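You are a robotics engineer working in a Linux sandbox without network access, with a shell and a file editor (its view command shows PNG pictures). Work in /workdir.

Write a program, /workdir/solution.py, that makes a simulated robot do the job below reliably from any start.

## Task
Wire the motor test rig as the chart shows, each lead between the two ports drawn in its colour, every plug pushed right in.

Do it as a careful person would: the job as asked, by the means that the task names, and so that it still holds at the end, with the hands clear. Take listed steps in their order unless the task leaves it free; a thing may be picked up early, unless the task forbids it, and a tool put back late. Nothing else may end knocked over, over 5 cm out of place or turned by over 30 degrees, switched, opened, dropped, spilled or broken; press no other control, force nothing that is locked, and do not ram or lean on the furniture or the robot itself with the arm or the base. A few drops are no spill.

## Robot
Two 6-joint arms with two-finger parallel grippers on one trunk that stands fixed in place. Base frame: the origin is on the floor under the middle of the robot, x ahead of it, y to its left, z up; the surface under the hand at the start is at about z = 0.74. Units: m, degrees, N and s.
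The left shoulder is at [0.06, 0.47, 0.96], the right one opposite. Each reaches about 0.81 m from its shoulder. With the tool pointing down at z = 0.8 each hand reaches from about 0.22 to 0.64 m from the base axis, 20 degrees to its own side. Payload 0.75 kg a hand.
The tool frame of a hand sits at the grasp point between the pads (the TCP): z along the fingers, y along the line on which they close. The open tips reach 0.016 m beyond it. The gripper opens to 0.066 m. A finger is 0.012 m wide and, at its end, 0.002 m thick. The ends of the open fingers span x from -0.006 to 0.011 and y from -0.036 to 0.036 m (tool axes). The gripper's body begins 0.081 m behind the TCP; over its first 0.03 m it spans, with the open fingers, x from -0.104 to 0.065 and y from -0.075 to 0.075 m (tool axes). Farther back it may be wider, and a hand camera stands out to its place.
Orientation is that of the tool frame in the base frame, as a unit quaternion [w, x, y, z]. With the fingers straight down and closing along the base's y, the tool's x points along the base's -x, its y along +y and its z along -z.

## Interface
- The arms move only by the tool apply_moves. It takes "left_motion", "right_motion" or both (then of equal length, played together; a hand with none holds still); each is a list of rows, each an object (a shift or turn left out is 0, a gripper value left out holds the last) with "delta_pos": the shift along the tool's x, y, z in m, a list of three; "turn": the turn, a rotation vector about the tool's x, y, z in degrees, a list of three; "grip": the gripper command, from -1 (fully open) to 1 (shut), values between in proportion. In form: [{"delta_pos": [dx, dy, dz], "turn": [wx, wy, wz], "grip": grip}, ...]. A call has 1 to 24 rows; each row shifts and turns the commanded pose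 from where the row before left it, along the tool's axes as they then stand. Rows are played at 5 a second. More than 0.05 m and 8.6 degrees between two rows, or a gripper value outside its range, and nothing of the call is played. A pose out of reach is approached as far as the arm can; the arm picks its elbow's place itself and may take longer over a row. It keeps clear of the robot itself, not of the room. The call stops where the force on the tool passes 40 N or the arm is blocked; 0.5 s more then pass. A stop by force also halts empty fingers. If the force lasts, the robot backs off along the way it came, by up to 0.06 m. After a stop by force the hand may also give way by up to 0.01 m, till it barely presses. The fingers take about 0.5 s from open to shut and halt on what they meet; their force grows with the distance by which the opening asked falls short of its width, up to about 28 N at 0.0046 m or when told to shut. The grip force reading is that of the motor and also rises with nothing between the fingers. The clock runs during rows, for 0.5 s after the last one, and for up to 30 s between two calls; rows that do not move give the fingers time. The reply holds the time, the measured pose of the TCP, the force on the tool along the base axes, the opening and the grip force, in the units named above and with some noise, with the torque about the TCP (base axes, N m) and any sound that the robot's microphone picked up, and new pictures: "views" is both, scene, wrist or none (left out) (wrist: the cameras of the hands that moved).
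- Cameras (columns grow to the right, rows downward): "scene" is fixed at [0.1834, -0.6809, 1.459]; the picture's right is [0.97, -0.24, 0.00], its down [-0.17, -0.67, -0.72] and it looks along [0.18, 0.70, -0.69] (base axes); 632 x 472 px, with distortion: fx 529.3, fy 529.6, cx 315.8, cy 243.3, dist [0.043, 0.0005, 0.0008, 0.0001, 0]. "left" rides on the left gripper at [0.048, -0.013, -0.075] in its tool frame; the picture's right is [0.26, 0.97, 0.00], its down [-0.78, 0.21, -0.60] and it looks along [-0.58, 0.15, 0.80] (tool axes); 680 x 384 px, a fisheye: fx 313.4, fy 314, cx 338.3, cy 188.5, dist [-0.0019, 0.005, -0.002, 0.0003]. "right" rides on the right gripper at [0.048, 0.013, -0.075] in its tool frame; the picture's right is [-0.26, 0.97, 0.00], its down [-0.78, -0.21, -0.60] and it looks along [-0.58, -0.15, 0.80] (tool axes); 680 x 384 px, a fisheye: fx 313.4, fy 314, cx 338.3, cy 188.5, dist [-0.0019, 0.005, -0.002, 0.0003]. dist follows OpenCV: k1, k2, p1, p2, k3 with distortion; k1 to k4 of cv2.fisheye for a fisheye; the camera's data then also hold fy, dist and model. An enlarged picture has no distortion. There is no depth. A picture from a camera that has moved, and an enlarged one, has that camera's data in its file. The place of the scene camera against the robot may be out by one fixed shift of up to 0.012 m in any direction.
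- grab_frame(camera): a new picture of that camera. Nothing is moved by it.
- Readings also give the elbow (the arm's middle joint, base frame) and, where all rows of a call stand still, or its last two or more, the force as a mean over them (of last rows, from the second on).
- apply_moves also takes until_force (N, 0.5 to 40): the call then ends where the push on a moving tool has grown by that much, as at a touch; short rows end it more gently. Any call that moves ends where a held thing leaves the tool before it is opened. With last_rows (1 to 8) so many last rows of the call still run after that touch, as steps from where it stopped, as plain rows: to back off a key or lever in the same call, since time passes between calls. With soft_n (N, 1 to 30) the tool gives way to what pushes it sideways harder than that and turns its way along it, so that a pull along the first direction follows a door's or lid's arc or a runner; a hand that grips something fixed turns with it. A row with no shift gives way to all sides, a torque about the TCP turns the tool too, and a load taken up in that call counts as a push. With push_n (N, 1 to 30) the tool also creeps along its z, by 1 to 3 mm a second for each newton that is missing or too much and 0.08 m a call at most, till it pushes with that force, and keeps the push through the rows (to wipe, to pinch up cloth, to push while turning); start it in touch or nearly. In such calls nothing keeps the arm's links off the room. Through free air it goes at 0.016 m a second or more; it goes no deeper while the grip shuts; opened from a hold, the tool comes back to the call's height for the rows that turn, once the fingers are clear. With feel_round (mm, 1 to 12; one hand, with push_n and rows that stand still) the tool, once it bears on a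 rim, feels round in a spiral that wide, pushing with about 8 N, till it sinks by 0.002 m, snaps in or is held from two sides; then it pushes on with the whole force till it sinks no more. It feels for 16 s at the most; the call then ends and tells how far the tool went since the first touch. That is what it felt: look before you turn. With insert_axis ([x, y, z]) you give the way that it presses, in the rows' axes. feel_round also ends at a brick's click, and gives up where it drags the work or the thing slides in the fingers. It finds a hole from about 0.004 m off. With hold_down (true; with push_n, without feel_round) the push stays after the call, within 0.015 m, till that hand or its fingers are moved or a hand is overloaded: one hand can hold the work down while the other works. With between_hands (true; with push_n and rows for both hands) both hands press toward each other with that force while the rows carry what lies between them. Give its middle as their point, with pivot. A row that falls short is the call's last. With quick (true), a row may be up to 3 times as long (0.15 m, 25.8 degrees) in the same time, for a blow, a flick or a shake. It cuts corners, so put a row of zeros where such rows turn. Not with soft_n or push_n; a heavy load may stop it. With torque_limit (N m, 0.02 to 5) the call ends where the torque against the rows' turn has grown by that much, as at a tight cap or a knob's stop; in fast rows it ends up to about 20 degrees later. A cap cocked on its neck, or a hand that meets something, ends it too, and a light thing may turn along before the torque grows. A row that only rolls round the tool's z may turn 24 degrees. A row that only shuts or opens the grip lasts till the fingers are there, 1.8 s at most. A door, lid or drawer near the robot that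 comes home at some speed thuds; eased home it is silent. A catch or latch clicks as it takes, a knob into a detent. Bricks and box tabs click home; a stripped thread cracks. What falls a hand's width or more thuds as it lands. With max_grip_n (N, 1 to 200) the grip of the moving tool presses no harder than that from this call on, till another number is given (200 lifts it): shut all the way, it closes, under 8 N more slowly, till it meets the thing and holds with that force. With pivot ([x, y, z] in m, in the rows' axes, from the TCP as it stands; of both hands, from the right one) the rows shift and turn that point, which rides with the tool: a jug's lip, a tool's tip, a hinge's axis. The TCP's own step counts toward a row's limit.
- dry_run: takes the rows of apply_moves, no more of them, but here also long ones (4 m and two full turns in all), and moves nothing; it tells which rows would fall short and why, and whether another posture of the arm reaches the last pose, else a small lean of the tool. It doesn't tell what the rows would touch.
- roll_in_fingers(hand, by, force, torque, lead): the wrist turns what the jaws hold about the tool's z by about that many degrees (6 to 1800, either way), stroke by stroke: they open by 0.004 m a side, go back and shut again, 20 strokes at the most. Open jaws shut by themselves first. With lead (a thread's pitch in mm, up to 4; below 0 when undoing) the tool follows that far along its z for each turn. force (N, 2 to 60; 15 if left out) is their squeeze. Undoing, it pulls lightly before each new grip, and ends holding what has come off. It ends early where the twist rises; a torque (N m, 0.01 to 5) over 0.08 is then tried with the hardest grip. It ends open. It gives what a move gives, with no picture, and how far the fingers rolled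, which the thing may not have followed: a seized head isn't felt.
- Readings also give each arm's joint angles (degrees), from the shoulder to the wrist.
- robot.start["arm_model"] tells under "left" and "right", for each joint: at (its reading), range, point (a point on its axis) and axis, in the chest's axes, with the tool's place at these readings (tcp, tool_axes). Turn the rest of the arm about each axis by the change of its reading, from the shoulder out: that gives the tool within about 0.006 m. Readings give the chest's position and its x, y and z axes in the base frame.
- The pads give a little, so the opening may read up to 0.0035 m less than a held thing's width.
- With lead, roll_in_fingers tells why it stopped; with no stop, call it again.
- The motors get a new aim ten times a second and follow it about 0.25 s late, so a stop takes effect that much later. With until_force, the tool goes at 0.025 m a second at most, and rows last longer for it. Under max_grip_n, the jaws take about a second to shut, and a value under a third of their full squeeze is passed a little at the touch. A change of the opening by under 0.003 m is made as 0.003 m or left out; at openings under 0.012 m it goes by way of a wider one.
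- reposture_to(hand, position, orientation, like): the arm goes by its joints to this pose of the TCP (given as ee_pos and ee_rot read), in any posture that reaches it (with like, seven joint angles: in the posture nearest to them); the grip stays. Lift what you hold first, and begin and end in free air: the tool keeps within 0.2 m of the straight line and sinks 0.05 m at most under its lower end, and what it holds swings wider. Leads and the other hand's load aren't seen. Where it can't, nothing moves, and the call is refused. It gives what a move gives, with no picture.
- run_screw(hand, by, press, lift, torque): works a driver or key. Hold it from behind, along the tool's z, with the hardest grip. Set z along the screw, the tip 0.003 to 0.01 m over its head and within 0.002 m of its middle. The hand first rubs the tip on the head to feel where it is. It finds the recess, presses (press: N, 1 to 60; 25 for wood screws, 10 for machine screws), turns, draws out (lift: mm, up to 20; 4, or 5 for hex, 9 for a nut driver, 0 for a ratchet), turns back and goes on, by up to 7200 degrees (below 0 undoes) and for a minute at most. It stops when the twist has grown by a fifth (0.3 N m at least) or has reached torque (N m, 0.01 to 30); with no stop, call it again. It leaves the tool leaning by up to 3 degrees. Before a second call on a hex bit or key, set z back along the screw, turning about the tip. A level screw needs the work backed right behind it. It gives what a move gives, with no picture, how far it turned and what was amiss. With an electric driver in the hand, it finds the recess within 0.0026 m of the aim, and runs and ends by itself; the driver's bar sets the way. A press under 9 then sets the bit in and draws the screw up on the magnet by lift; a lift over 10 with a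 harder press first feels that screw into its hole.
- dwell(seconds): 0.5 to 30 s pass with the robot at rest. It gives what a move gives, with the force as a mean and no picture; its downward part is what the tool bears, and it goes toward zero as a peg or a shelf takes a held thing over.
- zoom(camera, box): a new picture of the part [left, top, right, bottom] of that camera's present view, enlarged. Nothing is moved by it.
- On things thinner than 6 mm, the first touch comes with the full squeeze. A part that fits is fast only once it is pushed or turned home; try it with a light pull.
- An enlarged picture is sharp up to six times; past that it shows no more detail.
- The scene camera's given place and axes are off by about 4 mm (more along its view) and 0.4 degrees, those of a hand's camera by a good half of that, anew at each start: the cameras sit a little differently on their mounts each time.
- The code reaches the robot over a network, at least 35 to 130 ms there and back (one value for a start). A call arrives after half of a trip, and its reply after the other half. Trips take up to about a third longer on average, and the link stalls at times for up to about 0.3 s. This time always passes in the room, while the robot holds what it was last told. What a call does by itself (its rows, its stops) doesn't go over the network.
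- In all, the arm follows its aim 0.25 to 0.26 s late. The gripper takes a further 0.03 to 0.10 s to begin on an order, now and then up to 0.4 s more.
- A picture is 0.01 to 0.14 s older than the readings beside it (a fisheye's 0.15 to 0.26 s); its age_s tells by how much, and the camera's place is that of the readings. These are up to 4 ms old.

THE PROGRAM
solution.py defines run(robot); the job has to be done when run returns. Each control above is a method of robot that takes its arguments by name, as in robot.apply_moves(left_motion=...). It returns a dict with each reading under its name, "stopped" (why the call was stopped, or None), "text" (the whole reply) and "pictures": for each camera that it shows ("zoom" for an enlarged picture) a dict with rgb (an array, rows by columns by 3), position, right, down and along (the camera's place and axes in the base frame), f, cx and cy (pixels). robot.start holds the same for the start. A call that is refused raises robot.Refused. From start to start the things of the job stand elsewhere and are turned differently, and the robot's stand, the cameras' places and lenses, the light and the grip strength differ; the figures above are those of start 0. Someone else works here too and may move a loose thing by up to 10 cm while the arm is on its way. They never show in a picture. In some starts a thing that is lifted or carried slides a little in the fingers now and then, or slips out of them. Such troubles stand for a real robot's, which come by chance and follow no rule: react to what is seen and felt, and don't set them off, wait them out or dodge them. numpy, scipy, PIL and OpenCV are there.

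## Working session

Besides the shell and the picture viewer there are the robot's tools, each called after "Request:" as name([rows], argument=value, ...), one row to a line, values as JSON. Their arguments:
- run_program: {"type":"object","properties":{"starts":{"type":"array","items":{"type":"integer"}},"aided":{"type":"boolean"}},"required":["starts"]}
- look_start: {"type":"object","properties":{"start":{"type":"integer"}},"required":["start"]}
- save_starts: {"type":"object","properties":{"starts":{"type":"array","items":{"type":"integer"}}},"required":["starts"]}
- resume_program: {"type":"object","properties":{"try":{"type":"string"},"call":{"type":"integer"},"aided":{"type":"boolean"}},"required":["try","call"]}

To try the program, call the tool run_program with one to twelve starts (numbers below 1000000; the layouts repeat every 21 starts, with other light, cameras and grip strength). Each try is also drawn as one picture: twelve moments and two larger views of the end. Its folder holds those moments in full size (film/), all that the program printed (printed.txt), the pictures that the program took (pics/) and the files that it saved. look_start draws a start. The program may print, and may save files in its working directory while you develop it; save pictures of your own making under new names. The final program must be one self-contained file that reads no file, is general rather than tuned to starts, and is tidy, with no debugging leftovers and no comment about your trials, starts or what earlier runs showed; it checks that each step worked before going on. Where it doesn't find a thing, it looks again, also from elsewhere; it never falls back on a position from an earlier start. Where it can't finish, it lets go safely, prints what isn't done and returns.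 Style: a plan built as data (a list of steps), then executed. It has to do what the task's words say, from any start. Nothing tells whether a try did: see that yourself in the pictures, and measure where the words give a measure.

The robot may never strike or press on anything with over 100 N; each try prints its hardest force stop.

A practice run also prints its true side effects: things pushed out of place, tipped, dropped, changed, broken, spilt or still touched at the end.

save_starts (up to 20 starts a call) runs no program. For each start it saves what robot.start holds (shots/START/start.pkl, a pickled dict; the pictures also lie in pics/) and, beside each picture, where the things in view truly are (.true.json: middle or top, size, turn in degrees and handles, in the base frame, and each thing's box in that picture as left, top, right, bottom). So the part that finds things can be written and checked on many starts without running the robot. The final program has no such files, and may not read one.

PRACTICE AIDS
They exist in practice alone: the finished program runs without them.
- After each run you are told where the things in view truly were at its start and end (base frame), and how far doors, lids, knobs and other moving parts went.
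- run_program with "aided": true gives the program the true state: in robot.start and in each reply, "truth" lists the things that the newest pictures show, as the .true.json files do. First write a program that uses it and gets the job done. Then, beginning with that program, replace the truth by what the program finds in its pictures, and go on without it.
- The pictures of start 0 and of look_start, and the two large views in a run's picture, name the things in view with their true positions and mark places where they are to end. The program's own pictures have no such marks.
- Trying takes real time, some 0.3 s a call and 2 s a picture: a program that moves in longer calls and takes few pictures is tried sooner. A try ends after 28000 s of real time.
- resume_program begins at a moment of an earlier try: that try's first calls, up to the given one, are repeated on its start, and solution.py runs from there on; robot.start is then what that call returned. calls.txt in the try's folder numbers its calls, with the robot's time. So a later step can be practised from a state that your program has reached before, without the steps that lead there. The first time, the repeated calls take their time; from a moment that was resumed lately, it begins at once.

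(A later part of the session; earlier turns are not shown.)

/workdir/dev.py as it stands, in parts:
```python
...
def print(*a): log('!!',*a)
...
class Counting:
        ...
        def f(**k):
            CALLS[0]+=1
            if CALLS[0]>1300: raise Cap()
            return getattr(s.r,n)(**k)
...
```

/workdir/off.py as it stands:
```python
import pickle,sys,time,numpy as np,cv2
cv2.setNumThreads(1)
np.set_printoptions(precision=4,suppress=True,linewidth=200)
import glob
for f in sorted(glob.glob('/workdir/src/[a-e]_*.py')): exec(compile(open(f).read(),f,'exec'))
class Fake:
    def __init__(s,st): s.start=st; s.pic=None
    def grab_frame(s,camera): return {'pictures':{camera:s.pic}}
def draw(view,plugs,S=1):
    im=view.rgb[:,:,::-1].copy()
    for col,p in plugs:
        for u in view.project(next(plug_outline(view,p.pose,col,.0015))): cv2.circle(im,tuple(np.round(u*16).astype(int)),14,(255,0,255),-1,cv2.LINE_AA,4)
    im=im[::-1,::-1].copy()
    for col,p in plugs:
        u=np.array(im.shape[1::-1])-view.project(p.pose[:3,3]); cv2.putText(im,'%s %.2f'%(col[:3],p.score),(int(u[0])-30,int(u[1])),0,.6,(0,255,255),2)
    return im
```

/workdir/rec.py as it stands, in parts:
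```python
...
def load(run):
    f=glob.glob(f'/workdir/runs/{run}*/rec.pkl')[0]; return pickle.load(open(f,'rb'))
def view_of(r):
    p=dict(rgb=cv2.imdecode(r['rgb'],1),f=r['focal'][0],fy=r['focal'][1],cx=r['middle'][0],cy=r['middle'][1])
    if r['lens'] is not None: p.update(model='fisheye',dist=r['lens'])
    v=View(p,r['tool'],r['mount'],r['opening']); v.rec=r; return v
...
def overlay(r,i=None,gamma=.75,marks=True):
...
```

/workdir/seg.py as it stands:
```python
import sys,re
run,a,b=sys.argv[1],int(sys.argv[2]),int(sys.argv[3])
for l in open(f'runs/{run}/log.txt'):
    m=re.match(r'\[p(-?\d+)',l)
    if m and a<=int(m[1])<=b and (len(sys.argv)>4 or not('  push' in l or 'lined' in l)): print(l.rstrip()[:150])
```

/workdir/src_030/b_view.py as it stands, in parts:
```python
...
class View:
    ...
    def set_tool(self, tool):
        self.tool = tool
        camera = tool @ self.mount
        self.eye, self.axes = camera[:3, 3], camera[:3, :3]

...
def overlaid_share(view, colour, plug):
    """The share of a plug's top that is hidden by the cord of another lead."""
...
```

```bash
cd /workdir && cat src/c_arm.py | sed -n 1,200p; cat src/f_plan.py; cat dev.py
```

```text
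# ---------------------------------------------------------------- arms

JOINTS = [0, 1, 3, 4, 5, 6]  # the third joint reading belongs to no joint
JOINT_ERROR = np.radians([1.0, 0.7, 0.9, 2.2, 1.8, 2.2])  # how far a reading is off for good
JOINT_SLACK = np.radians([0.2, 0.06, 0.08, 0.06, 0.09, 0.06])  # and how far from pose to pose
JOINT_STIFFNESS = np.array([160, 90, 400, 80, 190, 14])  # N m per radian
FRAME_FRONT, FRAME_TOP = 0.253, 0.865  # a hand that is lower keeps its heel ahead of the robot's own frame


class Arm:
    """One arm. Poses given to it and taken from it are true ones, with its errors allowed for."""

    def __init__(self, robot, name):
        start, model = robot.start, robot.start["arm_model"][name]
        chest = pose(start["chest position"], np.array(start["chest axes"]).T)
        self.robot, self.name, self.side = robot, name, 1 if name == "left" else -1
        self.model_angles = np.radians(model["at"])[JOINTS]
        self.limits = np.radians(model["range"])[JOINTS]
        self.pivots = placed(chest, model["point"])[JOINTS]
        self.hinges = unit(np.array(model["axis"])[JOINTS] @ chest[:3, :3].T)
        u, _, v = np.linalg.svd(chest[:3, :3] @ np.array(model["tool_axes"]).T)
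        self.model_tool = pose(placed(chest, model["tcp"]), u @ v)
        self.error = np.zeros(9)  # of the six joints, then of the tool's place
        self.slack = np.zeros(6)
        self.lag_bias = np.zeros((2, 6))
        self.rising = np.ones(6, bool)
        self.adrift = True  # whether the commanded pose is known only roughly
        self.pushing = 0 * X  # the force that the present command is meant to exert
        self.heard = ""
        self.read(start)
        self.command = self.forward(self.angles)[0]
        picture = start["pictures"][name]
        self.given_mount = inverse(self.command) @ self.camera_pose(picture)
        self.mount = self.given_mount
        self.finder = View(picture, self.tool, self.mount, self.opening)

    @staticmethod
    def camera_pose(picture):
        u, _, v = np.linalg.svd(np.array([picture["right"], picture["down"], picture["along"]]).T)
        return pose(picture["position"], u @ v)

    def read(self, reply):
        measured = pose_from_reading(reply[self.name + "_ee_pos"], reply[self.name + "_ee_rot"])
        self.angles = self.solve(measured, np.radians(reply[self.name + "_joint angles"])[JOINTS])
        self.opening = reply[self.name + "_finger_gap"]
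        self.heard += reply.get("heard") or ""

    def forward(self, angles):
        """The tool's pose at these joint angles, and its Jacobian."""
        axes, shift, hinges, pivots = np.eye(3), np.zeros(3), [], []
        for hinge, pivot, angle in zip(self.hinges, self.pivots, angles - self.model_angles):
            hinges.append(axes @ hinge)
            pivots.append(axes @ pivot + shift)
            axes = axes @ rotation(hinge * angle)
            shift = pivots[-1] - axes @ pivot
        tool = pose(shift, axes) @ self.model_tool
        return tool, np.c_[np.cross(hinges, tool[:3, 3] - pivots), hinges].T

    def solve(self, target, angles):
        """The joint angles next to the given ones that come nearest to the target."""
        for _ in range(30):
            tool, jacobian = self.forward(angles)
            miss = difference(target, tool)
            if np.abs(miss).max() < 1e-5:
                break
            step = np.linalg.solve(jacobian.T @ jacobian + 1e-5 * np.eye(6), jacobian.T @ miss)
            angles = angles + step * min(1, 0.4 / np.abs(step).max())
        return angles

    def true_pose(self, angles):
        return self.forward(angles + self.error[:6] + self.slack)[0] @ pose(self.error[6:])

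    @property
    def tool(self):
        return self.true_pose(self.angles)

    def angles_for(self, target, near):
        """The joint readings with the tool truly at the target, or None if it gets no nearer than a centimetre."""
        offset = self.error[:6] + self.slack
        angles = self.solve(target @ pose(-self.error[6:]), near + offset) - offset
        angles = np.clip(angles, self.limits[:, 0] + 0.03, self.limits[:, 1] - 0.03)
        return angles if (np.abs(difference(target, self.true_pose(angles))) < [0.01] * 3 + [0.05] * 3).all() else None

    def wrist_reach(self, target):
        """Distance from the shoulder to the wrist with the tool at the target."""
        wrist = placed(target @ inverse(self.model_tool), self.pivots[4])
        return np.linalg.norm(wrist - self.pivots[1])

    def posture(self, target):
        """The joint readings for the target with the elbow up and the wrist untwisted, or None."""
        if self.wrist_reach(target) > 0.59:
            return None
        home, radial = (tool[:3, 3] - self.pivots[1] for tool in (self.model_tool, target))
        swing = np.arctan2(radial[1], radial[0]) - np.arctan2(home[1], home[0])
        twist = np.arctan2(-target[0, 1], target[1, 1]) - swing
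        near = self.model_angles.copy()
        near[0] += swing * np.sign(self.hinges[0, 2])
        near[5] = (near[5] + twist * np.sign(self.hinges[5, 2]) + np.pi) % (2 * np.pi) - np.pi
        return self.angles_for(target, near)

    def strain(self, target):
        """How awkward a pose is: 0 is easy, over 1 is best avoided, infinite is out of reach."""
        angles = self.posture(target)
        if angles is None or ((angles < self.limits[:, 0] + 0.05) | (angles > self.limits[:, 1] - 0.05)).any():
            return np.inf
        _, _, elbow, _, bend, twist = np.degrees(angles)
        heel = placed(self.forward(angles)[0], -0.065 * Z)
        room = heel[0] - FRAME_FRONT if target[2, 3] < FRAME_TOP else 1
        if room < 0 or elbow > 152:
            return np.inf
        excess = ((self.wrist_reach(target) - 0.53) / 0.04, (28 - bend) / 14, (abs(twist) - 150) / 15,
                  (elbow - 142) / 8, (0.015 - room) / 0.015)
        return (np.maximum(excess, 0) ** 2).sum()

    def lag(self, angles, rising):
        """How far the joints come to rest from their command, by weight and friction."""
        reach = self.wrist_reach(self.forward(angles)[0])
        when_rising = np.radians([-0.13, -0.15 + 0.75 * reach, 0.0, -0.15, -0.2, -0.1]) + self.lag_bias[1]
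        when_falling = np.radians([0.13, 0.55 + 3.95 * reach, 0.5, 0.15, 0.33, 0.1]) + self.lag_bias[0]
        return np.where(rising, when_rising, when_falling)

    def path_to(self, targets, step):
        path, start, angles = [], self.tool, self.angles
        for target in targets:
            way = difference(target, start)
            count = int(max(np.linalg.norm(way[:3]), 0.22 * np.linalg.norm(way[3:])) / step) + 1
            for i in range(1, count + 1):
                angles = self.angles_for(nudged(start, way * i / count), angles)
                if angles is None:
                    raise Setback(f"the {self.name} arm cannot reach")
                path.append(angles)
            start = target
        return path

    def commands_for(self, path):
        """The commands under which the soft joints follow the path."""
        commands, before = [], self.angles
        for angles in path:
            self.rising = np.where(np.abs(angles - before) > 3e-4, angles > before, self.rising)
            commands.append(angles - self.lag(angles, self.rising))
            before = angles
        return commands

    def move(self, *targets, step=0.025, opening=None, free=True):
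        """Go in straight lines through the targets. `free` says that nothing will be touched."""
        path = self.path_to(targets, step)
        self.play(self.commands_for(path), opening=opening)
        if free and not self.adrift:
            miss = np.clip(self.angles - path[-1], -0.012, 0.012)
            self.lag_bias += 0.4 * miss
            self.lag_bias[self.rising.astype(int), range(6)] += 0.2 * miss
            shared = np.clip(self.lag_bias.mean(0), -0.06, 0.06)
            self.lag_bias = shared + np.clip(self.lag_bias - self.lag_bias.mean(0), -0.008, 0.008)

    def push(self, targets, point, force):
        """Pass through the targets while the force exerted at a point of the tool changes to this one."""
        path = self.path_to(targets, 0.002 if len(targets) == 1 else 0.01)
        path += path[-1:] * (4 - len(path))
        commands, before = self.commands_for(path), self.pushing
        for i, (command, angles) in enumerate(zip(commands, path)):
            exerted = before + (force - before) * min(1, (i + 1) / 4)
            tool, jacobian = self.forward(angles + self.error[:6])
            command += jacobian.T @ np.r_[exerted, np.cross(tool[:3, :3] @ point, exerted)] / JOINT_STIFFNESS
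        self.play(commands)
        self.pushing = force

    def play(self, commands, opening=None, rest=1):
        """Set the fingers' opening, then send joint commands as rows, followed by rows of rest."""
        rows, poses, last = [], [], self.command
        self.pushing = 0 * X
        if opening is not None:
            rows, poses = [{"grip": 1 - 2 * opening / FULL_OPENING}], [last]
        for angles in commands:
            way, start = difference(self.forward(angles)[0], last), last
            count = int(max(np.linalg.norm(way[:3]) / 0.047, np.linalg.norm(way[3:]) / 0.14)) + 1
            for i in range(1, count + 1):
                following = nudged(start, way * i / count)
                change = inverse(last) @ following
                rows.append({"delta_pos": change[:3, 3].tolist(),
                             "turn": np.degrees(rotation_vector(change[:3, :3])).tolist()})
                poses.append(following)
                last = following
        rows += [{} for _ in range(rest)]
        poses += [last] * rest
        for first in range(0, len(rows), 24):
            reply = self.robot.apply_moves(**{self.name + "_motion": rows[first:first + 24]})
            self.read(reply)
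            self.command = poses[first:first + 24][-1]
            if reply["stopped"] or "out of reach" in reply["text"]:
                lag = 0 if reply["stopped"] else self.lag(self.angles, self.rising)
                self.command, self.adrift = self.forward(self.angles - lag)[0], True
                raise Snag(f"the {self.name} arm was stopped: {reply['stopped'] or 'out of reach'}")

    def settle_command(self):
        """In free air, command the present pose outright, so that later rows start from a known one."""
        here, like = self.forward(self.angles)[0], np.insert(np.degrees(self.angles), 2, 0)
        try:
            reply = self.robot.reposture_to(hand=self.name, position=here[:3, 3].tolist(),
                                            orientation=quaternion_of(here), like=like.tolist())
        except self.robot.Refused:
# ---------------------------------------------------------------- the plan

def lead_order(job):
    """The order of the leads in which the fewest loose plugs come to lie under finished leads."""
    def covers(first, later):
        left, right = (job.rig.port(port)[1, 3] for port in job.wiring[first])
        return sum(ramp(max(plug[1, 3] - left, right - plug[1, 3]), 0.04, 0) for plug in job.loose[later]) ** 2

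    cover = {pair: covers(*pair) for pair in itertools.permutations(job.wiring, 2)}
    return min(itertools.permutations(job.wiring),
               key=lambda order: sum(cover[pair] for pair in itertools.combinations(order, 2)))


def execute(robot, step, tries=1):
    """Carry out a step, which is an action and its arguments; returns whether it worked."""
    action, *arguments = step
    for _ in range(tries):
        try:
            action(*arguments)
            return True
        except (Setback, robot.Refused) as setback:
            print(f"{action.__name__}: {setback}")
    return False


def run(robot):
    job = Job(robot)
    left, right = job.arms
    preparation = [(job.find_camera, right), (job.calibrate, right), (job.find_camera, left), (job.calibrate, left),
                   (job.read_chart,), (job.survey,)]
    prepared = all(execute(robot, step, tries=3) for step in preparation)
    if prepared:
        wiring = [(job.wire, colour) for colour in lead_order(job)]
        checks = [(job.wire, colour) for colour in sorted(job.wiring, key=job.wiring.get)]
        for step in wiring + 3 * checks:
            execute(robot, step)
    for step in [(job.stand_clear, left), (job.stand_clear, right)]:
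        execute(robot, step, tries=3)
    undone = [colour for colour in COLOURS if not prepared or not job.seated.issuperset(job.wiring[colour])]
    print(f"Not done: the leads {', '.join(undone)}." if undone else "All leads are wired as the chart shows.")

# ======== development only
import pickle, time, traceback, builtins, sys
np.set_printoptions(precision=4,suppress=True,linewidth=200)
REC=[]; MOVES=[]; LOG=open('log.txt','w'); CALLS=[0]
def log(*a): builtins.print(f'[p{len(REC)-1} c{CALLS[0]}]',*a,file=LOG,flush=True)
def print(*a): log('!!',*a)
def mm(v): return (np.asarray(v)*1000).round(1)
def dg(v): return np.degrees(v).round(1)
def pl(p): return f'{mm(p[:3,3])} {heading_of(p):.0f}'
def wrap(cls,name,before=None,after=None):
    f=getattr(cls,name)
    def g(self,*a,**k):
        if before: before(self,*a,**k)
        r=f(self,*a,**k)
        if after: after(self,r,*a,**k)
        return r
    setattr(cls,name,g)
def caller(n=3): return [f.name for f in traceback.extract_stack() if f.name not in('g','look','fit_plug','play','<lambda>','caller','observe')][-1]
_look=Arm.look
def look(self,point=None,half_width=None):
    v=_look(self,point,half_width); v.rec=dict(rgb=cv2.imencode('.jpg',v.rgb,[cv2.IMWRITE_JPEG_QUALITY,97,cv2.IMWRITE_JPEG_SAMPLING_FACTOR,cv2.IMWRITE_JPEG_SAMPLING_FACTOR_444])[1],focal=v.focal,middle=v.middle,lens=v.lens,mount=v.mount,opening=v.opening,tool=v.tool,arm=self.name,
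        by=caller(),fits=[],rings=[],angles=self.angles,rising=self.rising,call=CALLS[0],point=point); REC.append(v.rec); return v
Arm.look=look
_fit=fit_plug
def fit_plug(view,colour,guess,spread,*a,**k):
    r=_fit(view,colour,guess,spread,*a,**k); view.rec['fits'].append((colour,view.tool,guess,spread,r.pose,r.score,caller())); return r
_obs=Rig.observe
def observe(self,arm,view,*a,**k):
    r=_obs(self,arm,view,*a,**k); view.rec.update(tool=view.tool,rig=self.frame,seen=r,slack=arm.slack); return r
Rig.observe=observe
_ring=measure_ring
def measure_ring(view,centre,axes,*a,**k):
    r=_ring(view,centre,axes,*a,**k); view.rec['rings'].append((view.tool,centre,axes,r)); return r
_read=Arm.read
def read(self,reply):
    _read(self,reply); self.reply={k:v for k,v in reply.items() if k!='pictures'}; self.force=np.round(reply[self.name+'_contact_force'])
    self.last=reply.get('heard') or ''
    if self.last and self.last!='snap': log('heard',self.last)
Arm.read=read
_play=Arm.play
def play(self,commands,*a,**k):
    q0=self.angles
    try: return _play(self,commands,*a,**k)
    finally: MOVES.append(dict(arm=self.name,q0=q0,q=self.angles,qc=self.solve(self.command,self.angles),rising=self.rising,bias=self.lag_bias.copy(),n=len(commands),reply=self.reply,by=[f.name for f in traceback.extract_stack() if f.name!='g'][-4:-1],tool=self.tool,pic=len(REC),call=CALLS[0]))
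Arm.play=play
CUR={}
def where(j):
    a=j.working; p=inverse(j.rig.port(CUR['port']))@a.tool@j.hold; return f"tip {mm(placed(p,pin_tip(CUR['colour'])))} rot {dg(rotation_vector(p[:3,:3]))} F {a.force} {a.last}"
def hs(h): return f'{mm(h[:3,3])} {dg(rotation_vector(h[:3,:3]@leaning(0).T))}'
wrap(Job,'calibrate',after=lambda j,r,a:log('cal',a.name,dg(a.error[:6]),mm(a.error[6:]),j.rig.state[:3]))
wrap(Job,'read_chart',after=lambda j,r:log('chart',j.wiring))
wrap(Job,'survey',after=lambda j,r:[log(c,*[pl(p)+';' for p in j.loose[c]]) for c in COLOURS])
wrap(Job,'wire',before=lambda j,c:(CUR.update(job=j,colour=c),log('=== wire',c)))
wrap(Job,'search',after=lambda j,r,c,*a:log('found',*[pl(p)+';' for p in j.loose[c]]))
wrap(Job,'pick',before=lambda j,g,c,p:log('pick',g.arm.name,g.pitch,g.roll,round(g.cost,1),pl(p)),after=lambda j,r,g,c,p:log(' hold',hs(j.hold),g.arm.opening,'%.2f'%max(f[5] for f in REC[-1]['fits'])))
wrap(Job,'straddle',before=lambda j,g,c,p:log(" style",STYLES.index(g.style)) if g.style in STYLES[1:] else 0)
wrap(Job,'inspect',after=lambda j,r,c,p:log(' inspect',r and mm(placed(inverse(j.rig.port(p)),r[1][:3,3])+X*.014),'%.2f'%max(f[5] for f in REC[-1]['fits']),'port',p,REC[-1]['seen']))
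wrap(Job,'pass_across',before=lambda j,*a:log('pass_across'))
wrap(Job,'move_over',before=lambda j,*a:log('move_over'))
wrap(Job,'start_afresh',before=lambda j,*a:log('start_afresh'))
wrap(Job,'push_from_behind',before=lambda j,*a:log('behind'))
wrap(Job,'push_again',before=lambda j,*a:log('again'))
wrap(Job,'hoist',before=lambda j,a,c,l,g:log('hoist',a.name,pl(l),g,0))
wrap(Job,'plug_in',before=lambda j,a,c,p:(CUR.update(port=p),log('plug_in',p)))
wrap(Job,'rock',before=lambda j,a,c,p,*r:CUR.update(port=p))
wrap(Job,'push_home',after=lambda j,r,a,c,p,*k:p not in j.snapped and log('silent'))
wrap(Job,'lay_down',before=lambda j,a,c,p:log('lay_down',pl(p)))
wrap(Job,'line_up',after=lambda j,r,*a:log(' lined',where(j),hs(j.hold),'%.2f'%max(f[5] for f in REC[-1]['fits']),REC[-1]['seen']))
wrap(Arm,'push',after=lambda a,r,t,p,f1,**k:log('  push %.0f'%np.linalg.norm(f1[:2]),where(CUR['job'])))
class Cap(Exception): pass
class Counting:
    def __init__(s,r): s.r=r; s.start=r.start; s.Refused=r.Refused
    def __getattr__(s,n):
        def f(**k):
            CALLS[0]+=1
            if CALLS[0]>1300: raise Cap()
            return getattr(s.r,n)(**k)
        return f
_run=run
def run(robot):
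    try: _run(Counting(robot))
    except Exception: log(traceback.format_exc()); builtins.print('CRASH')
    finally:
        j=CUR.get('job'); builtins.print('seated',j and sorted(j.seated)); log('seated',j and len(j.seated)); cv2.imwrite('end.png',robot.zoom(camera='scene',box=[120,80,600,440])['pictures']['zoom']['rgb'][:,:,::-1])
        pickle.dump((robot.start,REC,MOVES),open('rec.pkl','wb')); log('end',MOVES[-1]['reply']['time'])
```

```bash
cd /workdir && python3 rec.py 030_start140 4 0.45 76:88 n; python3 seg.py 030_start140 78 86 v | cut -c1-220 | head -70
```

```text
[p81 c251]  lined tip [-3.1  0.7 -0.3] rot [0.1 0.2 0.1] F [-4. -3.  0.]  [ 2.6 -0.2 14.5] [ 0.2 20.2 -0.2] 0.69 [8]
[p81 c252]   push 3 tip [ 5.8 -0.3 -1.2] rot [-0.3  0.5  0.2] F [-11.  -5.   0.]
[p81 c253]   push 13 tip [13.4 -0.7 -1.6] rot [-0.2  0.4  0.1] F [-17.  -4.   4.]
[p81 c254]   push 16 tip [17.7 -0.7 -1.1] rot [0.2 0.1 0.1] F [-16.  -1.   1.] snap
[p81 c255]   push 18 tip [17.8 -0.8 -1.1] rot [ 0.1 -0.1  0.1] F [-14.   2.   2.]
[p81 c256]   push 0 tip [17.7 -0.1 -0.6] rot [ 0.1 -0.2 -0.1] F [-4. -2.  3.]
[p82 c259]  inspect [0.2 0.1 0. ] 0.72 port 8 [7, 8]
[p82 c259] === wire yellow
[p82 c260] !! yellow lead: the right arm was stopped: stopped in row 6 (right hand): the force on the tool passed its limit at 48 N (the readings are 
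[p82 c263] !! yellow lead: the right arm was stopped: stopped in row 3 (right hand): the force on the tool passed its limit at 60 N (the readings are 
[p82 c266] !! yellow lead: the right arm was stopped: stopped in row 3 (right hand): the force on the tool passed its limit at 47 N (the readings are 
[p82 c269] heard pop, pop
[p82 c269] !! yellow lead: the right arm was stopped: stopped in row 4 (right hand): the force on the tool passed its limit at 40 N (the readings are 
[p83 c274] found [402.6 244.1 744.9] 3; [404.9 189.9 744.7] 2;
[p84 c276] pick left 20 0 0.2 [402.6 244.1 744.9] 3
```

View /workdir/v/a.png

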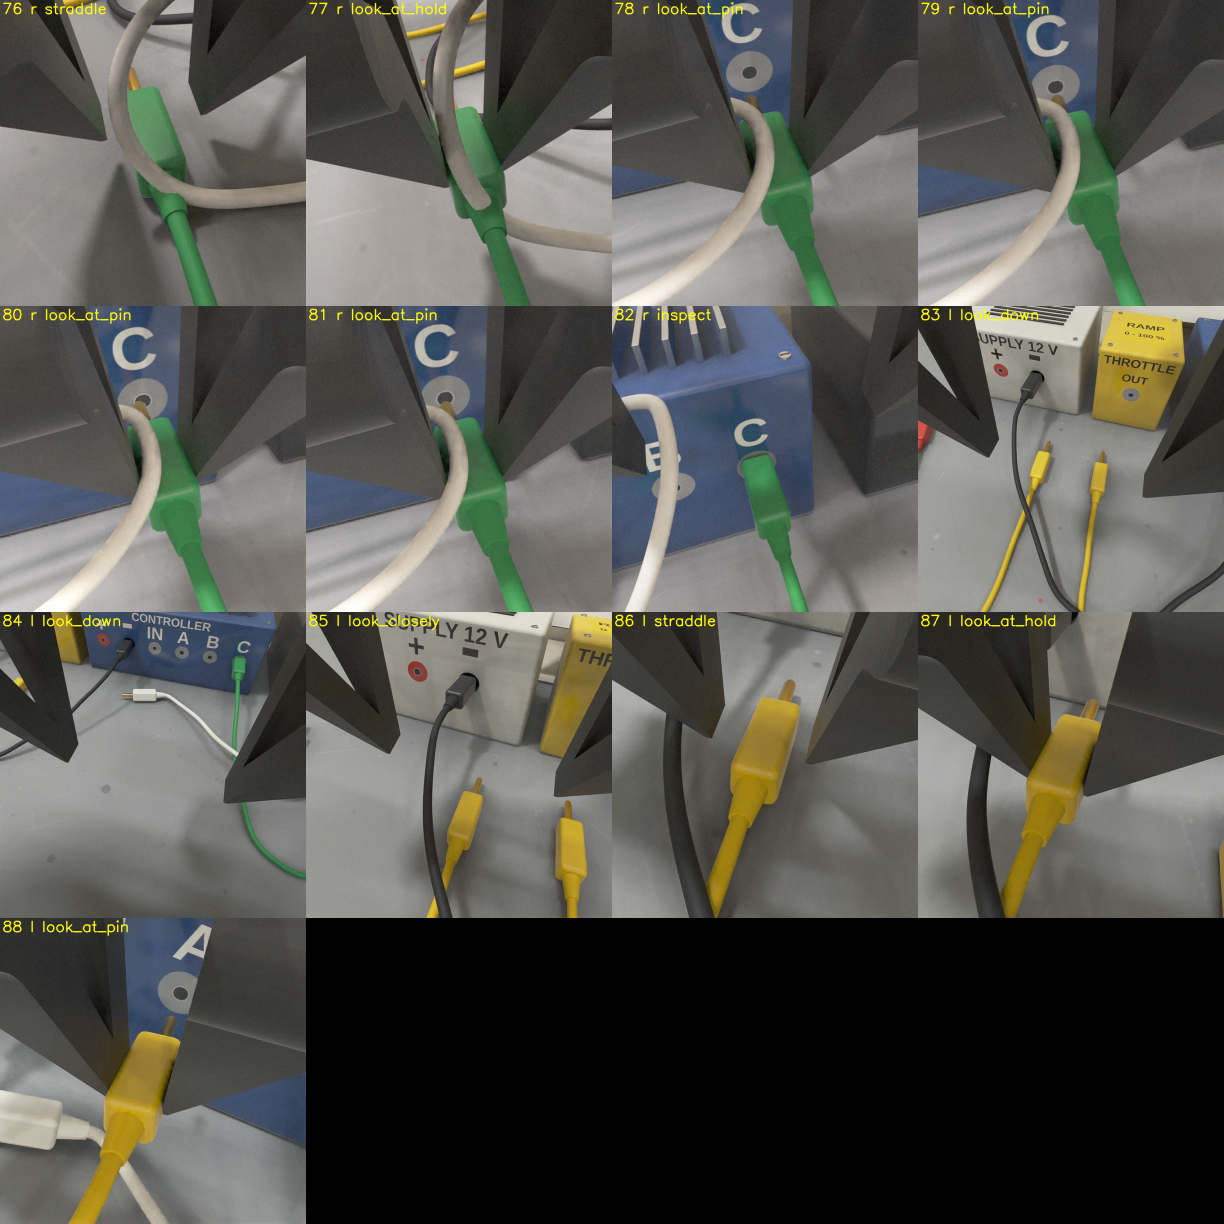

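```bash
cd /workdir && ls runs/030_start140 runs/030_start140/film; sed -n 250,275p runs/030_start140/calls.txt | cut -c1-260; python3 - <<'E'
from rec import *
import numpy as np
np.set_printoptions(precision=3,suppress=True,linewidth=200)
start,REC,MOVES=load('030_start140')
for m in MOVES:
    if 255<=m['call']<=272:
        r=m['reply']; a=m['arm']
        print(m['call'],a,m['by'],m['n'],m['tool'][:3,3],np.degrees(m['q']).round(0),r[a+'_contact_force'],r[a+'_wrist_torque'],r[a+'_finger_gap'],r['time']); 
        if r['stopped']: print('   ',r['text'][:500])
E
```

```text
runs/030_start140:
calls.txt
end.png
film
film.png
log.txt
pics
printed.txt
rec.pkl
solution.py

runs/030_start140/film:
00_0s.png
01_37s.png
02_87s.png
03_126s.png
04_185s.png
05_259s.png
06_406s.png
07_565s.png
08_703s.png
09_824s.png
10_1022s.png
11_1155s.png
250 438.0 s apply_moves
251 438.1 s zoom
252 441.2 s apply_moves
253 444.4 s apply_moves
254 447.6 s apply_moves
255 450.8 s apply_moves
256 452.4 s apply_moves
257 454.4 s apply_moves
258 455.9 s apply_moves
259 456.0 s zoom
260 458.5 s apply_moves
261 459.5 s apply_moves
262 460.3 s reposture_to
263 461.7 s apply_moves
264 462.7 s apply_moves
265 463.5 s reposture_to
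266 465.2 s apply_moves
267 466.2 s apply_moves
268 467.0 s reposture_to
269 468.3 s apply_moves
270 469.3 s apply_moves
271 470.1 s reposture_to
272 473.5 s apply_moves
273 476.3 s apply_moves
274 476.3 s zoom
275 480.1 s apply_moves
255 right ['push_home', 'rock', 'push'] 12 [ 0.461 -0.064  0.798] [ 51.  46.  71. -20.  47.  65.] [-14.2, 1.6, 1.5] [0.23, 0.2, 0.09] 0.0109 450.8
256 right ['push_home', 'ease_off', 'push'] 4 [ 0.46  -0.063  0.799] [ 51.  46.  71. -20.  48.  66.] [-4.2, -2.4, 2.7] [0.12, -0.06, 0.06] 0.0109 452.4
257 right ['push_home', 'release', 'move'] 4 [ 0.449 -0.062  0.838] [ 52.  41.  71. -19.  52.  64.] [-0.2, 3.6, -5.0] [0.18, -0.05, 0.08] 0.0227 454.4
258 right ['push_home', 'release', 'grip'] 0 [ 0.453 -0.065  0.841] [ 52.  41.  72. -19.  52.  64.] [3.0, 5.2, -3.8] [0.08, 0.07, 0.03] 0.0659 455.9
260 right ['park', 'travel', 'move'] 17 [ 0.401 -0.095  0.866] [ 52.  28.  89. -12.  47.  59.] [-0.4, 8.3, -5.4] [-0.19, 0.05, -0.26] 0.0662 458.5
    time: 458.5
left_ee_pos: [0.3371, 0.4031, 0.9863]
left_ee_rot: [0.021, 0.03, 0.999, 0.01]
left_contact_force: [2.9, -0.6, 3.1]
left_wrist_torque: [0.01, 0.24, -0.02]
left_finger_gap: 0.0659
left_finger_force: 0.1
left_joint angles: [14.7, -13.4, 0.0, 118.8, -1.7, 72.5, 11.7]
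left_elbow: [0.049, 0.4731, 1.2658]
right_ee_pos: [0.4042, -0.0813, 0.872]
right_ee_rot: [0.151, 0.001, 0.986, 0.065]
right_contact_force: [-0.4, 8.3, -5.4]
right_wrist_torque: [-0.19, 0.05, -0.26]
right_finger_gap: 0.0662
r
261 right ['park', 'travel', 'move'] 1 [ 0.402 -0.096  0.867] [ 52.  28.  89. -13.  47.  59.] [4.7, 17.9, -12.6] [0.07, -0.09, -0.15] 0.0662 459.5
263 right ['park', 'travel', 'move'] 14 [ 0.384 -0.093  0.865] [53. 26. 92. -9. 45. 59.] [1.6, 9.1, -6.2] [-0.26, 0.07, -0.24] 0.0659 461.7
    time: 461.7
left_ee_pos: [0.3369, 0.4032, 0.986]
left_ee_rot: [0.021, 0.03, 0.999, 0.01]
left_contact_force: [1.0, -1.5, 1.5]
left_wrist_torque: [0.04, 0.17, 0.04]
left_finger_gap: 0.0659
left_finger_force: 0.1
left_joint angles: [14.7, -13.4, 0.0, 118.9, -1.7, 72.5, 11.7]
left_elbow: [0.049, 0.4731, 1.2658]
right_ee_pos: [0.3868, -0.0791, 0.8713]
right_ee_rot: [0.137, 0.005, 0.987, 0.086]
right_contact_force: [1.6, 9.1, -6.2]
right_wrist_torque: [-0.26, 0.07, -0.24]
right_finger_gap: 0.0659
rig
264 right ['park', 'travel', 'move'] 1 [ 0.386 -0.093  0.866] [ 53.  26.  92. -10.  45.  60.] [7.1, 15.2, -10.5] [-0.07, -0.01, -0.13] 0.0659 462.7
266 right ['park', 'travel', 'move'] 14 [ 0.378 -0.09   0.862] [53. 26. 94. -8. 42. 60.] [1.0, 4.5, -5.6] [-0.04, -0.07, -0.22] 0.0659 465.2
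    time: 465.2
left_ee_pos: [0.3367, 0.4033, 0.9858]
left_ee_rot: [0.021, 0.03, 0.999, 0.01]
left_contact_force: [1.6, 0.1, 0.3]
left_wrist_torque: [0.03, 0.14, 0.02]
left_finger_gap: 0.0659
left_finger_force: 0.1
left_joint angles: [14.7, -13.4, 0.0, 118.9, -1.7, 72.5, 11.7]
left_elbow: [0.049, 0.4731, 1.2658]
right_ee_pos: [0.381, -0.0767, 0.8685]
right_ee_rot: [0.134, 0.02, 0.986, 0.101]
right_contact_force: [1.0, 4.5, -5.6]
right_wrist_torque: [-0.04, -0.07, -0.22]
right_finger_gap: 0.0659
righ
267 right ['park', 'travel', 'move'] 1 [ 0.384 -0.089  0.866] [53. 26. 92. -9. 43. 61.] [3.9, 9.3, -10.5] [0.02, -0.21, -0.17] 0.0659 466.2
269 right ['park', 'travel', 'move'] 14 [ 0.367 -0.109  0.876] [52. 21. 98. -6. 43. 58.] [-4.9, -5.6, 0.2] [-0.17, 0.09, -0.02] 0.0659 468.3
    time: 468.3
left_ee_pos: [0.3367, 0.4033, 0.9857]
left_ee_rot: [0.021, 0.03, 0.999, 0.01]
left_contact_force: [0.8, -0.1, 0.9]
left_wrist_torque: [0.02, 0.12, 0.02]
left_finger_gap: 0.0659
left_finger_force: 0.1
left_joint angles: [14.7, -13.4, 0.0, 118.9, -1.7, 72.4, 11.7]
left_elbow: [0.049, 0.4731, 1.2658]
right_ee_pos: [0.3712, -0.096, 0.8822]
right_ee_rot: [0.124, 0.016, 0.987, 0.101]
right_contact_force: [-4.9, -5.6, 0.2]
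right_wrist_torque: [-0.17, 0.09, -0.02]
right_finger_gap: 0.0659
ri
270 right ['park', 'travel', 'move'] 1 [ 0.372 -0.109  0.882] [52. 21. 98. -6. 43. 58.] [0.0, -0.1, -4.6] [0.02, 0.05, -0.01] 0.0659 469.3
272 right ['park', 'travel', 'move'] 13 [ 0.329 -0.404  0.984] [ 14. -14. 119.  -0.  70.  18.] [1.5, 1.9, -3.0] [0.08, -0.13, 0.02] 0.0659 473.5
```

```bash
cd /workdir && python3 seg.py 030_start140 56 78 | cut -c1-200 | head -70; python3 rec.py 030_start140 4 0.45 66:77 n
```

```text
[p57 c179]  inspect [-0.  -0.1  0. ] 0.76 port 5 [3, 6, 5]
[p57 c179] === wire green
[p58 c182] found [393.9 -46.  744.2] -48; [434.3  37.6 745.2] -28;
[p59 c184] pick right 25 0 -0.0 [393.9 -46.  744.2] -48
[p62 c193]  hold [ 1.6 -0.2 15.2] [ 0.1 25.3  0. ] 0.0109 0.79
[p62 c193] hoist right [312.5  -4.1 746. ] 65 -1.0 0
[p62 c196] plug_in 10
[p67 c212]  inspect [0.3 0.1 0. ] 0.73 port 10 [9, 11, 10]
[p71 c222] found [296.1 108.  748. ] 76;
[p71 c222] pick right 30 0 1.5 [296.1 108.  748. ] 76
[p73 c227] !! green lead: the green plug is not between the fingers
[p74 c232] found [299.2  87.9 744.2] 86;
[p74 c232] pick right 20 0 0.1 [299.2  87.9 744.2] 86
[p77 c242]  hold [ 2.2 -0.4 15.4] [ 0.1 18.7  0.2] 0.0109 0.61
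[p77 c242] plug_in 8
```

View /workdir/v/a.png

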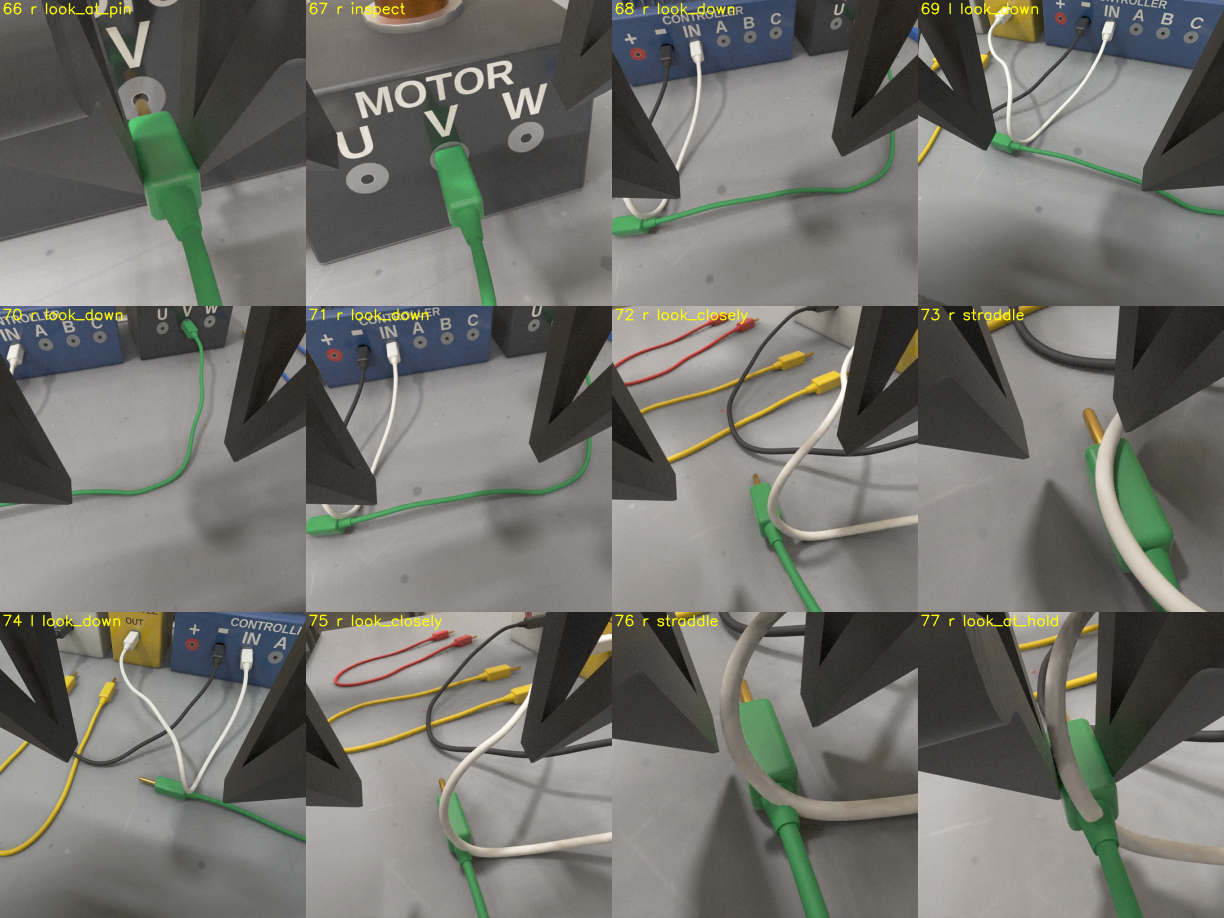

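```bash
cd /workdir && grep -n "def overlaid_share" -A22 src/b_view.py; grep -n "class Clutter" -A48 src/b_view.py; cat rec.py | head -60
```

```text
313:def overlaid_share(view, colour, plug):
314-    """The share of a plug's top that is hidden by the cord of another lead."""
315-    top = placed(plug, grid(X, Y, 0.012, 0.003, 0.001) + 0.005 * Z)
316-    top = top[view.shows(top, 0.01)]
317-    if colour in ("white", "black"):
318-        dark = view.sample(top, view.cue("black"))
319-        foreign = (view.sample(top, view.cue("plain")) < 0.2) | (dark > 1.6 if colour == "white" else dark < 0.3)
320-    else:
321-        foreign = view.sample(top, view.cue(colour)) < 0.3
322-    return foreign.sum() / max(len(top), 40)
323-
324-
325-class Clutter:
326-    """Maps of the cords and plugs of each colour that lie on the table round a point."""
327-    REACH, CELL = 0.16, 0.001
328-    UNSEEN = 0.15  # how covered a place counts that the picture does not show
329-
330-    def __init__(self, view, centre):
331-        self.middle = np.array(centre[:2])
332-        self.count = round(2 * self.REACH / self.CELL) + 1
333-        spots = grid(X, Y, self.REACH, self.REACH, self.CELL) + [*self.middle, TABLE + 0.002]
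334-        spots = spots.reshape(self.count, self.count, 3)
335-        seen = view.shows(spots, 0.02)
325:class Clutter:
326-    """Maps of the cords and plugs of each colour that lie on the table round a point."""
327-    REACH, CELL = 0.16, 0.001
328-    UNSEEN = 0.15  # how covered a place counts that the picture does not show
329-
330-    def __init__(self, view, centre):
331-        self.middle = np.array(centre[:2])
332-        self.count = round(2 * self.REACH / self.CELL) + 1
333-        spots = grid(X, Y, self.REACH, self.REACH, self.CELL) + [*self.middle, TABLE + 0.002]
334-        spots = spots.reshape(self.count, self.count, 3)
335-        seen = view.shows(spots, 0.02)
336-        self.maps = {}
337-        for colour in COLOURS:
338-            cue = view.sample(spots, view.cue(colour))
339-            if colour in ("white", "black"):
340-                disc = cv2.getStructuringElement(cv2.MORPH_ELLIPSE, (19, 19))
341-                ridge = cv2.morphologyEx(np.where(seen, cue, 9).astype(np.float32), cv2.MORPH_TOPHAT, disc)
342-                usual = cv2.medianBlur(np.clip(128 + 25 * cue, 0, 255).astype(np.uint8), 41) / 25 - 128 / 25
343-                cue = 0.55 * np.minimum(ridge, cue - usual) * view.sample(spots, view.cue("plain"))
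344-            things = cv2.morphologyEx((cue > 0.5).astype(np.uint8), cv2.MORPH_OPEN, np.ones((2, 2)))
345-            self.maps[colour] = np.where(seen, things, self.UNSEEN)
346-
347-    def share(self, plug, along, across, but=None):
348-        """The share of two strips, left and right of a plug's axis, that is covered by any colour but one."""
349-        strip = grid(X, Y, np.ptp(along) / 2, np.ptp(across) / 2, 0.0015) + [np.mean(along), np.mean(across), 0]
350-        points = placed(plug, np.r_[strip, strip * [1, -1, 1]])
351-        cells = ((points[:, :2] - self.middle + self.REACH) / self.CELL).round().astype(int)
352-        columns, rows = np.clip(cells, 0, self.count - 1).T
353-        return np.max([self.maps[colour][rows, columns] for colour in COLOURS if colour != but], 0).mean()
354-
355-    def round_plug(self, place, but):
356-        """How much would be in the way of a plug laid at about that place and of fingers beside it."""
357-        return self.share(place, (-0.02, 0.024), (0, 0.021), but) + self.share(place, (-0.036, 0.04), (0, 0.039), but)
358-
359-
360-# ---------------------------------------------------------------- port rings
361-
362-def ring_candidates(view):
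363-    """Ring-like patches on upright planes ahead: (score, direction, box colour, is it red)."""
364-    radius = np.hypot(*np.mgrid[-14:15, -14:15])
365-    bands = [((radius >= a) & (radius <= b)).astype(np.float32) for a, b in ((0, 1.5), (4, 6.6), (9.8, 11.5))]
366-    y, z = np.meshgrid(np.arange(0.6, -0.45, -0.001), np.arange(0.86, 0.71, -0.001))
367-    balanced = np.clip(0.63 * view.smooth / view.table_colour(), 0, 1).astype(np.float32)
368-    lab, found = cv2.cvtColor(balanced, cv2.COLOR_RGB2Lab), []
369-    for x in (0.44, 0.47, 0.5, 0.535, 0.57, 0.61):
370-        points = np.stack([0 * y + x, y, z], -1)
371-        colours = view.sample(points, lab)
372-        hole, ring, panel = (cv2.filter2D(colours, -1, band / band.sum()) for band in bands)
373-        unevenness = sum(cv2.filter2D((colours ** 2).sum(-1), -1, band / band.sum()) - (mean ** 2).sum(-1)
from off import *
from plot import grid as G, panel
def load(run):
    f=glob.glob(f'/workdir/runs/{run}*/rec.pkl')[0]; return pickle.load(open(f,'rb'))
def view_of(r):
    p=dict(rgb=cv2.imdecode(r['rgb'],1),f=r['focal'][0],fy=r['focal'][1],cx=r['middle'][0],cy=r['middle'][1])
    if r['lens'] is not None: p.update(model='fisheye',dist=r['lens'])
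    v=View(p,r['tool'],r['mount'],r['opening']); v.rec=r; return v
def dots(im,v,pts,col,rad=14):
    for u in v.project(pts): cv2.circle(im,tuple(np.clip(np.round(u*16),-1e5,1e5).astype(int).tolist()),rad,col,-1,cv2.LINE_AA,4)
def overlay(r,i=None,gamma=.75,marks=True):
    v=view_of(r); im=((v.rgb[:,:,::-1]/255.)**gamma*255).astype(np.uint8); txt=[]
    for colour,tool,guess,spread,p,score,by in r['fits'] if marks else []:
        if score<.55 and by=='find_plugs': continue
        v.set_tool(tool); dots(im,v,next(plug_outline(v,p,colour,.0015)),(255,0,255),20); txt.append((v.project(p[:3,3]),'%s%.2f'%(colour[0],score)))
    for tool,c,axes,res in r['rings'] if marks else []:
        v.set_tool(tool); t=np.linspace(0,6.28,24); circ=(np.outer(np.cos(t),axes[:,1])+np.outer(np.sin(t),axes[:,2]))*.008
        dots(im,v,(res[0] if res else c)+circ,(0,255,0) if res else (0,0,255),20)
    im=im[::-1,::-1].copy()
    for u,s in txt: u=np.array(im.shape[1::-1])-u; cv2.putText(im,s,(int(u[0])-30,int(u[1])),0,.9,(0,255,255),2)
    cv2.putText(im,f"{i} {r['arm'][0]} {r['by']}",(5,30),0,1.1,(0,255,255),2)
    return im
def show(run,idx,cols=4,scale=.5,marks=True,out='v/a.png'):
    st,R,M=load(run); G([cv2.resize(overlay(R[i],i,marks=marks),None,fx=scale,fy=scale,interpolation=cv2.INTER_AREA) for i in idx if i<len(R)],cols,out)
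if __name__=='__main__':
    idx=[j for a in sys.argv[4].split(',') for j in (range(int(a.split(':')[0]),int(a.split(':')[1])+1) if ':' in a else [int(a)])]
    show(sys.argv[1],idx,int(sys.argv[2]),float(sys.argv[3]),len(sys.argv)<6)
```

```bash
cd /workdir && grep -n "white" runs/030_start140/log.txt | cut -c1-140 | sed -n 1,12p; grep -n -B2 -A1 "cannot be gripped" runs/030_start140/log.txt | cut -c1-160 | (head -12; echo; tail -8); grep -n "pass_across" -B6 -A14 runs/030_start140/log.txt | tail -30 | cut -c1-170; grep -c "cannot be gripped" runs/0[23]*/log.txt | grep -v ":0"
```

```text
3:[p12 c32] chart {'red': (0, 3), 'black': (1, 4), 'white': (2, 5), 'yellow': (6, 9), 'green': (8, 10), 'blue': (7, 11)}
6:[p20 c49] white [ 346.7 -165.5  745.4] -24; [ 370.  -116.7  745.5] -24;
32:[p37 c105] === wire white
167:[p135 c449] === wire white
171:[p140 c459] !! white lead: the white plugs lie where they cannot be gripped
173:[p141 c461] !! white lead: the white plugs lie where they cannot be gripped
175:[p142 c463] !! white lead: the white plugs lie where they cannot be gripped
177:[p143 c465] !! white lead: the white plugs lie where they cannot be gripped
179:[p144 c467] !! white lead: the white plugs lie where they cannot be gripped
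181:[p145 c469] !! white lead: the white plugs lie where they cannot be gripped
183:[p146 c471] !! white lead: the white plugs lie where they cannot be gripped
185:[p147 c473] !! white lead: the white plugs lie where they cannot be gripped
169-[p139 c457]  inspect None 0.24 port 5 []
170-[p140 c459] found [432.8  54.8 744.7] 98;
171:[p140 c459] !! white lead: the white plugs lie where they cannot be gripped
172-[p141 c461] found [433.   54.8 744.6] 97;
173:[p141 c461] !! white lead: the white plugs lie where they cannot be gripped
174-[p142 c463] found [432.8  54.8 744.7] 97;
175:[p142 c463] !! white lead: the white plugs lie where they cannot be gripped
176-[p143 c465] found [433.   54.9 744.6] 97;
177:[p143 c465] !! white lead: the white plugs lie where they cannot be gripped
178-[p144 c467] found [432.9  54.8 744.6] 97;
179:[p144 c467] !! white lead: the white plugs lie where they cannot be gripped
180-[p145 c469] found [433.1  55.  744.6] 97;

41-[p47 c141]  hold [ 1.7  0.3 14.5] [-0.  19.7  0.1] 0.0109 0.82
42-[p47 c141] hoist left [300.  -23.8 746. ] -65 1.0 0
43-[p47 c144] plug_in 2
44-[p49 c149]  lined tip [-6.7  0.3  0.1] rot [0.1 0.  0.1] F [-6.  5.  1.]  [ 1.7  0.3 14.4] [ 0.1 19.6  0.2] 0.86 [2]
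45-[p49 c150]   push 3 tip [ 5.2  0.4 -0.3] rot [-0.3  0.4  0.3] F [-12.   6.   2.] 
46-[p49 c151]   push 13 tip [15.2  0.7 -0. ] rot [-0.3 -0.3  0.2] F [ -0. -10.  -3.] snap
47-[p49 c152]   push 18 tip [15.3  0.7  0.3] rot [-0.5 -0.4  0.5] F [ -5. -10.  -3.] 
48-[p49 c153]   push 0 tip [15.2  0.6  0.4] rot [-0.6 -0.4  0.6] F [ 3. -4. -4.] 
--
223-[p166 c512] === wire red
224-[p166 c512] === wire black
225-[p166 c512] === wire white
226-[p167 c514] found [433.1  54.6 744.7] 97;
227-[p167 c514] !! white lead: the white plugs lie where they cannot be gripped
228-[p168 c516] found [432.9  54.4 744.7] 97; [ 305.8 -143.4  749.2] -118;
229:[p168 c516] pass_across
230-[p169 c519] pick left 30 8 2.5 [ 305.8 -143.4  749.2] -118
231-[p170 c521]  style 5
232-[p172 c528]  hold [ 9.8  0.3 13.8] [-0.8 30.5 -0.6] 0.0109 0.78
233-[p172 c528] hoist left [330.  162.5 746. ] 0 -1 0
234-[p172 c531] lay_down [300.   62.5 746. ] 0
235-[p173 c537] found [292.6 199.7 744.9] -40; [298.5  46.3 745.1] -34;
236-[p174 c539] pick left 20 0 0.0 [298.5  46.3 745.1] -34
237-[p177 c548]  hold [ 1.5  0.3 13.7] [-0.  19.4 -0.6] 0.0109 0.83
238-[p177 c548] hoist left [300.  122.6 746. ] 65 -1.0 0
239-[p177 c551] plug_in 5
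240-[p180 c558]  lined tip [-3.1  0.1 -0.1] rot [-6.2  0.1 -0. ] F [-7.  9.  1.]  [ 1.6  0.2 13.6] [ 0.  19.4  0. ] 0.81 [5]
241-[p180 c559]   push 3 tip [ 5.7  0.3 -0.6] rot [-6.1  0.4  0.2] F [-13.  11.   2.] 
242-[p180 c560]   push 13 tip [15.3  0.7 -0.4] rot [-6.4  0.   0.3] F [ -4. -10.  -1.] snap
243-[p180 c561]   push 18 tip [15.4  0.9 -0.5] rot [-6.3  0.1  0.7] F [ -6. -12.  -0.] 
runs/030_start140/log.txt:23
```

```bash
cd /workdir && cat off.py; cat > t_over.py <<'E'
from rec import *
import sys
rows=[]
for run in sorted(glob.glob('/workdir/runs/0[23]*_start*')):
    name=run.split('/')[-1]
    if name[:3] not in ('027','028','029','030'): continue
    try: st,R,M=load(name)
    except Exception as e: continue
    for i,r in enumerate(R):
        if r['by'] in('look_at_hold','straddle') and r['fits']:
            colour,tool,guess,spread,p,score,by=max(r['fits'],key=lambda f:f[5])
            v=view_of(r); v.set_tool(tool)
            rows.append((name,i,r['by'],colour,score,overlaid_share(v,colour,p)))
pickle.dump(rows,open('over.pkl','wb'))
h=[r for r in rows if r[2]=='look_at_hold']
print(len(h))
for r in sorted(h,key=lambda r:-r[5])[:30]: print(r[0],r[1],r[3],'%.2f %.2f'%r[4:])
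E
time python3 t_over.py
```

```text
import pickle,sys,time,numpy as np,cv2
cv2.setNumThreads(1)
np.set_printoptions(precision=4,suppress=True,linewidth=200)
import glob
for f in sorted(glob.glob('/workdir/src/[a-e]_*.py')): exec(compile(open(f).read(),f,'exec'))
class Fake:
    def __init__(s,st): s.start=st; s.pic=None
    def grab_frame(s,camera): return {'pictures':{camera:s.pic}}
def draw(view,plugs,S=1):
    im=view.rgb[:,:,::-1].copy()
    for col,p in plugs:
        for u in view.project(next(plug_outline(view,p.pose,col,.0015))): cv2.circle(im,tuple(np.round(u*16).astype(int)),14,(255,0,255),-1,cv2.LINE_AA,4)
    im=im[::-1,::-1].copy()
    for col,p in plugs:
        u=np.array(im.shape[1::-1])-view.project(p.pose[:3,3]); cv2.putText(im,'%s %.2f'%(col[:3],p.score),(int(u[0])-30,int(u[1])),0,.6,(0,255,255),2)
    return im
666
028_start112 91 yellow 0.62 0.60
030_start132 77 yellow 0.64 0.46
030_start140 77 green 0.61 0.45
030_start138 65 white 0.83 0.43
027_start93 127 blue 0.64 0.40
027_start101 48 white 0.82 0.39
027_start87 97 yellow 0.60 0.38
030_start143 37 white 0.77 0.37
029_start130 104 white 0.85 0.37
030_start136 49 white 0.80 0.35
027_start118 32 white 0.76 0.35
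030_start134 54 white 0.87 0.35
028_start114 55 white 0.86 0.32
027_start89 141 blue 0.70 0.31
029_start119 136 blue 0.86 0.30
029_start120 51 white 0.78 0.29
030_start134 70 green 0.86 0.27
029_start130 103 white 0.85 0.26
029_start131 61 white 0.67 0.26
027_start91 65 green 0.77 0.25
027_start91 48 white 0.79 0.22
027_start89 47 white 0.82 0.20
027_start101 172 blue 0.73 0.20
030_start133 62 white 0.82 0.20
027_start93 94 yellow 0.68 0.19
027_start90 132 blue 0.79 0.17
029_start131 76 green 0.75 0.17
030_start142 122 blue 0.75 0.17
027_start89 73 green 0.83 0.16
027_start91 35 white 0.82 0.16
real	0m31.243s
user	0m29.184s
sys	0m1.996s
```

```bash
cd /workdir && cat > t_over2.py <<'E'
from rec import *
rows=pickle.load(open('over.pkl','rb'))
h=sorted([r for r in rows if r[2]=='look_at_hold'],key=lambda r:-r[5])[:24]
ims=[]
for name,i,by,colour,score,share in h:
    st,R,M=load(name+'/..//'+name) if 0 else pickle.load(open(f'runs/{name}/rec.pkl','rb'))
    im=overlay(R[i],i,marks=False); im=cv2.resize(im,(260,260),interpolation=cv2.INTER_AREA)
    cv2.putText(im,f'{name[:3]}_{name[9:]} {score:.2f} {share:.2f}',(3,250),0,.55,(0,255,255),1); ims.append(im)
G(ims,6,'v/a.png')
E
python3 t_over2.py
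```

```text
(no output)
```

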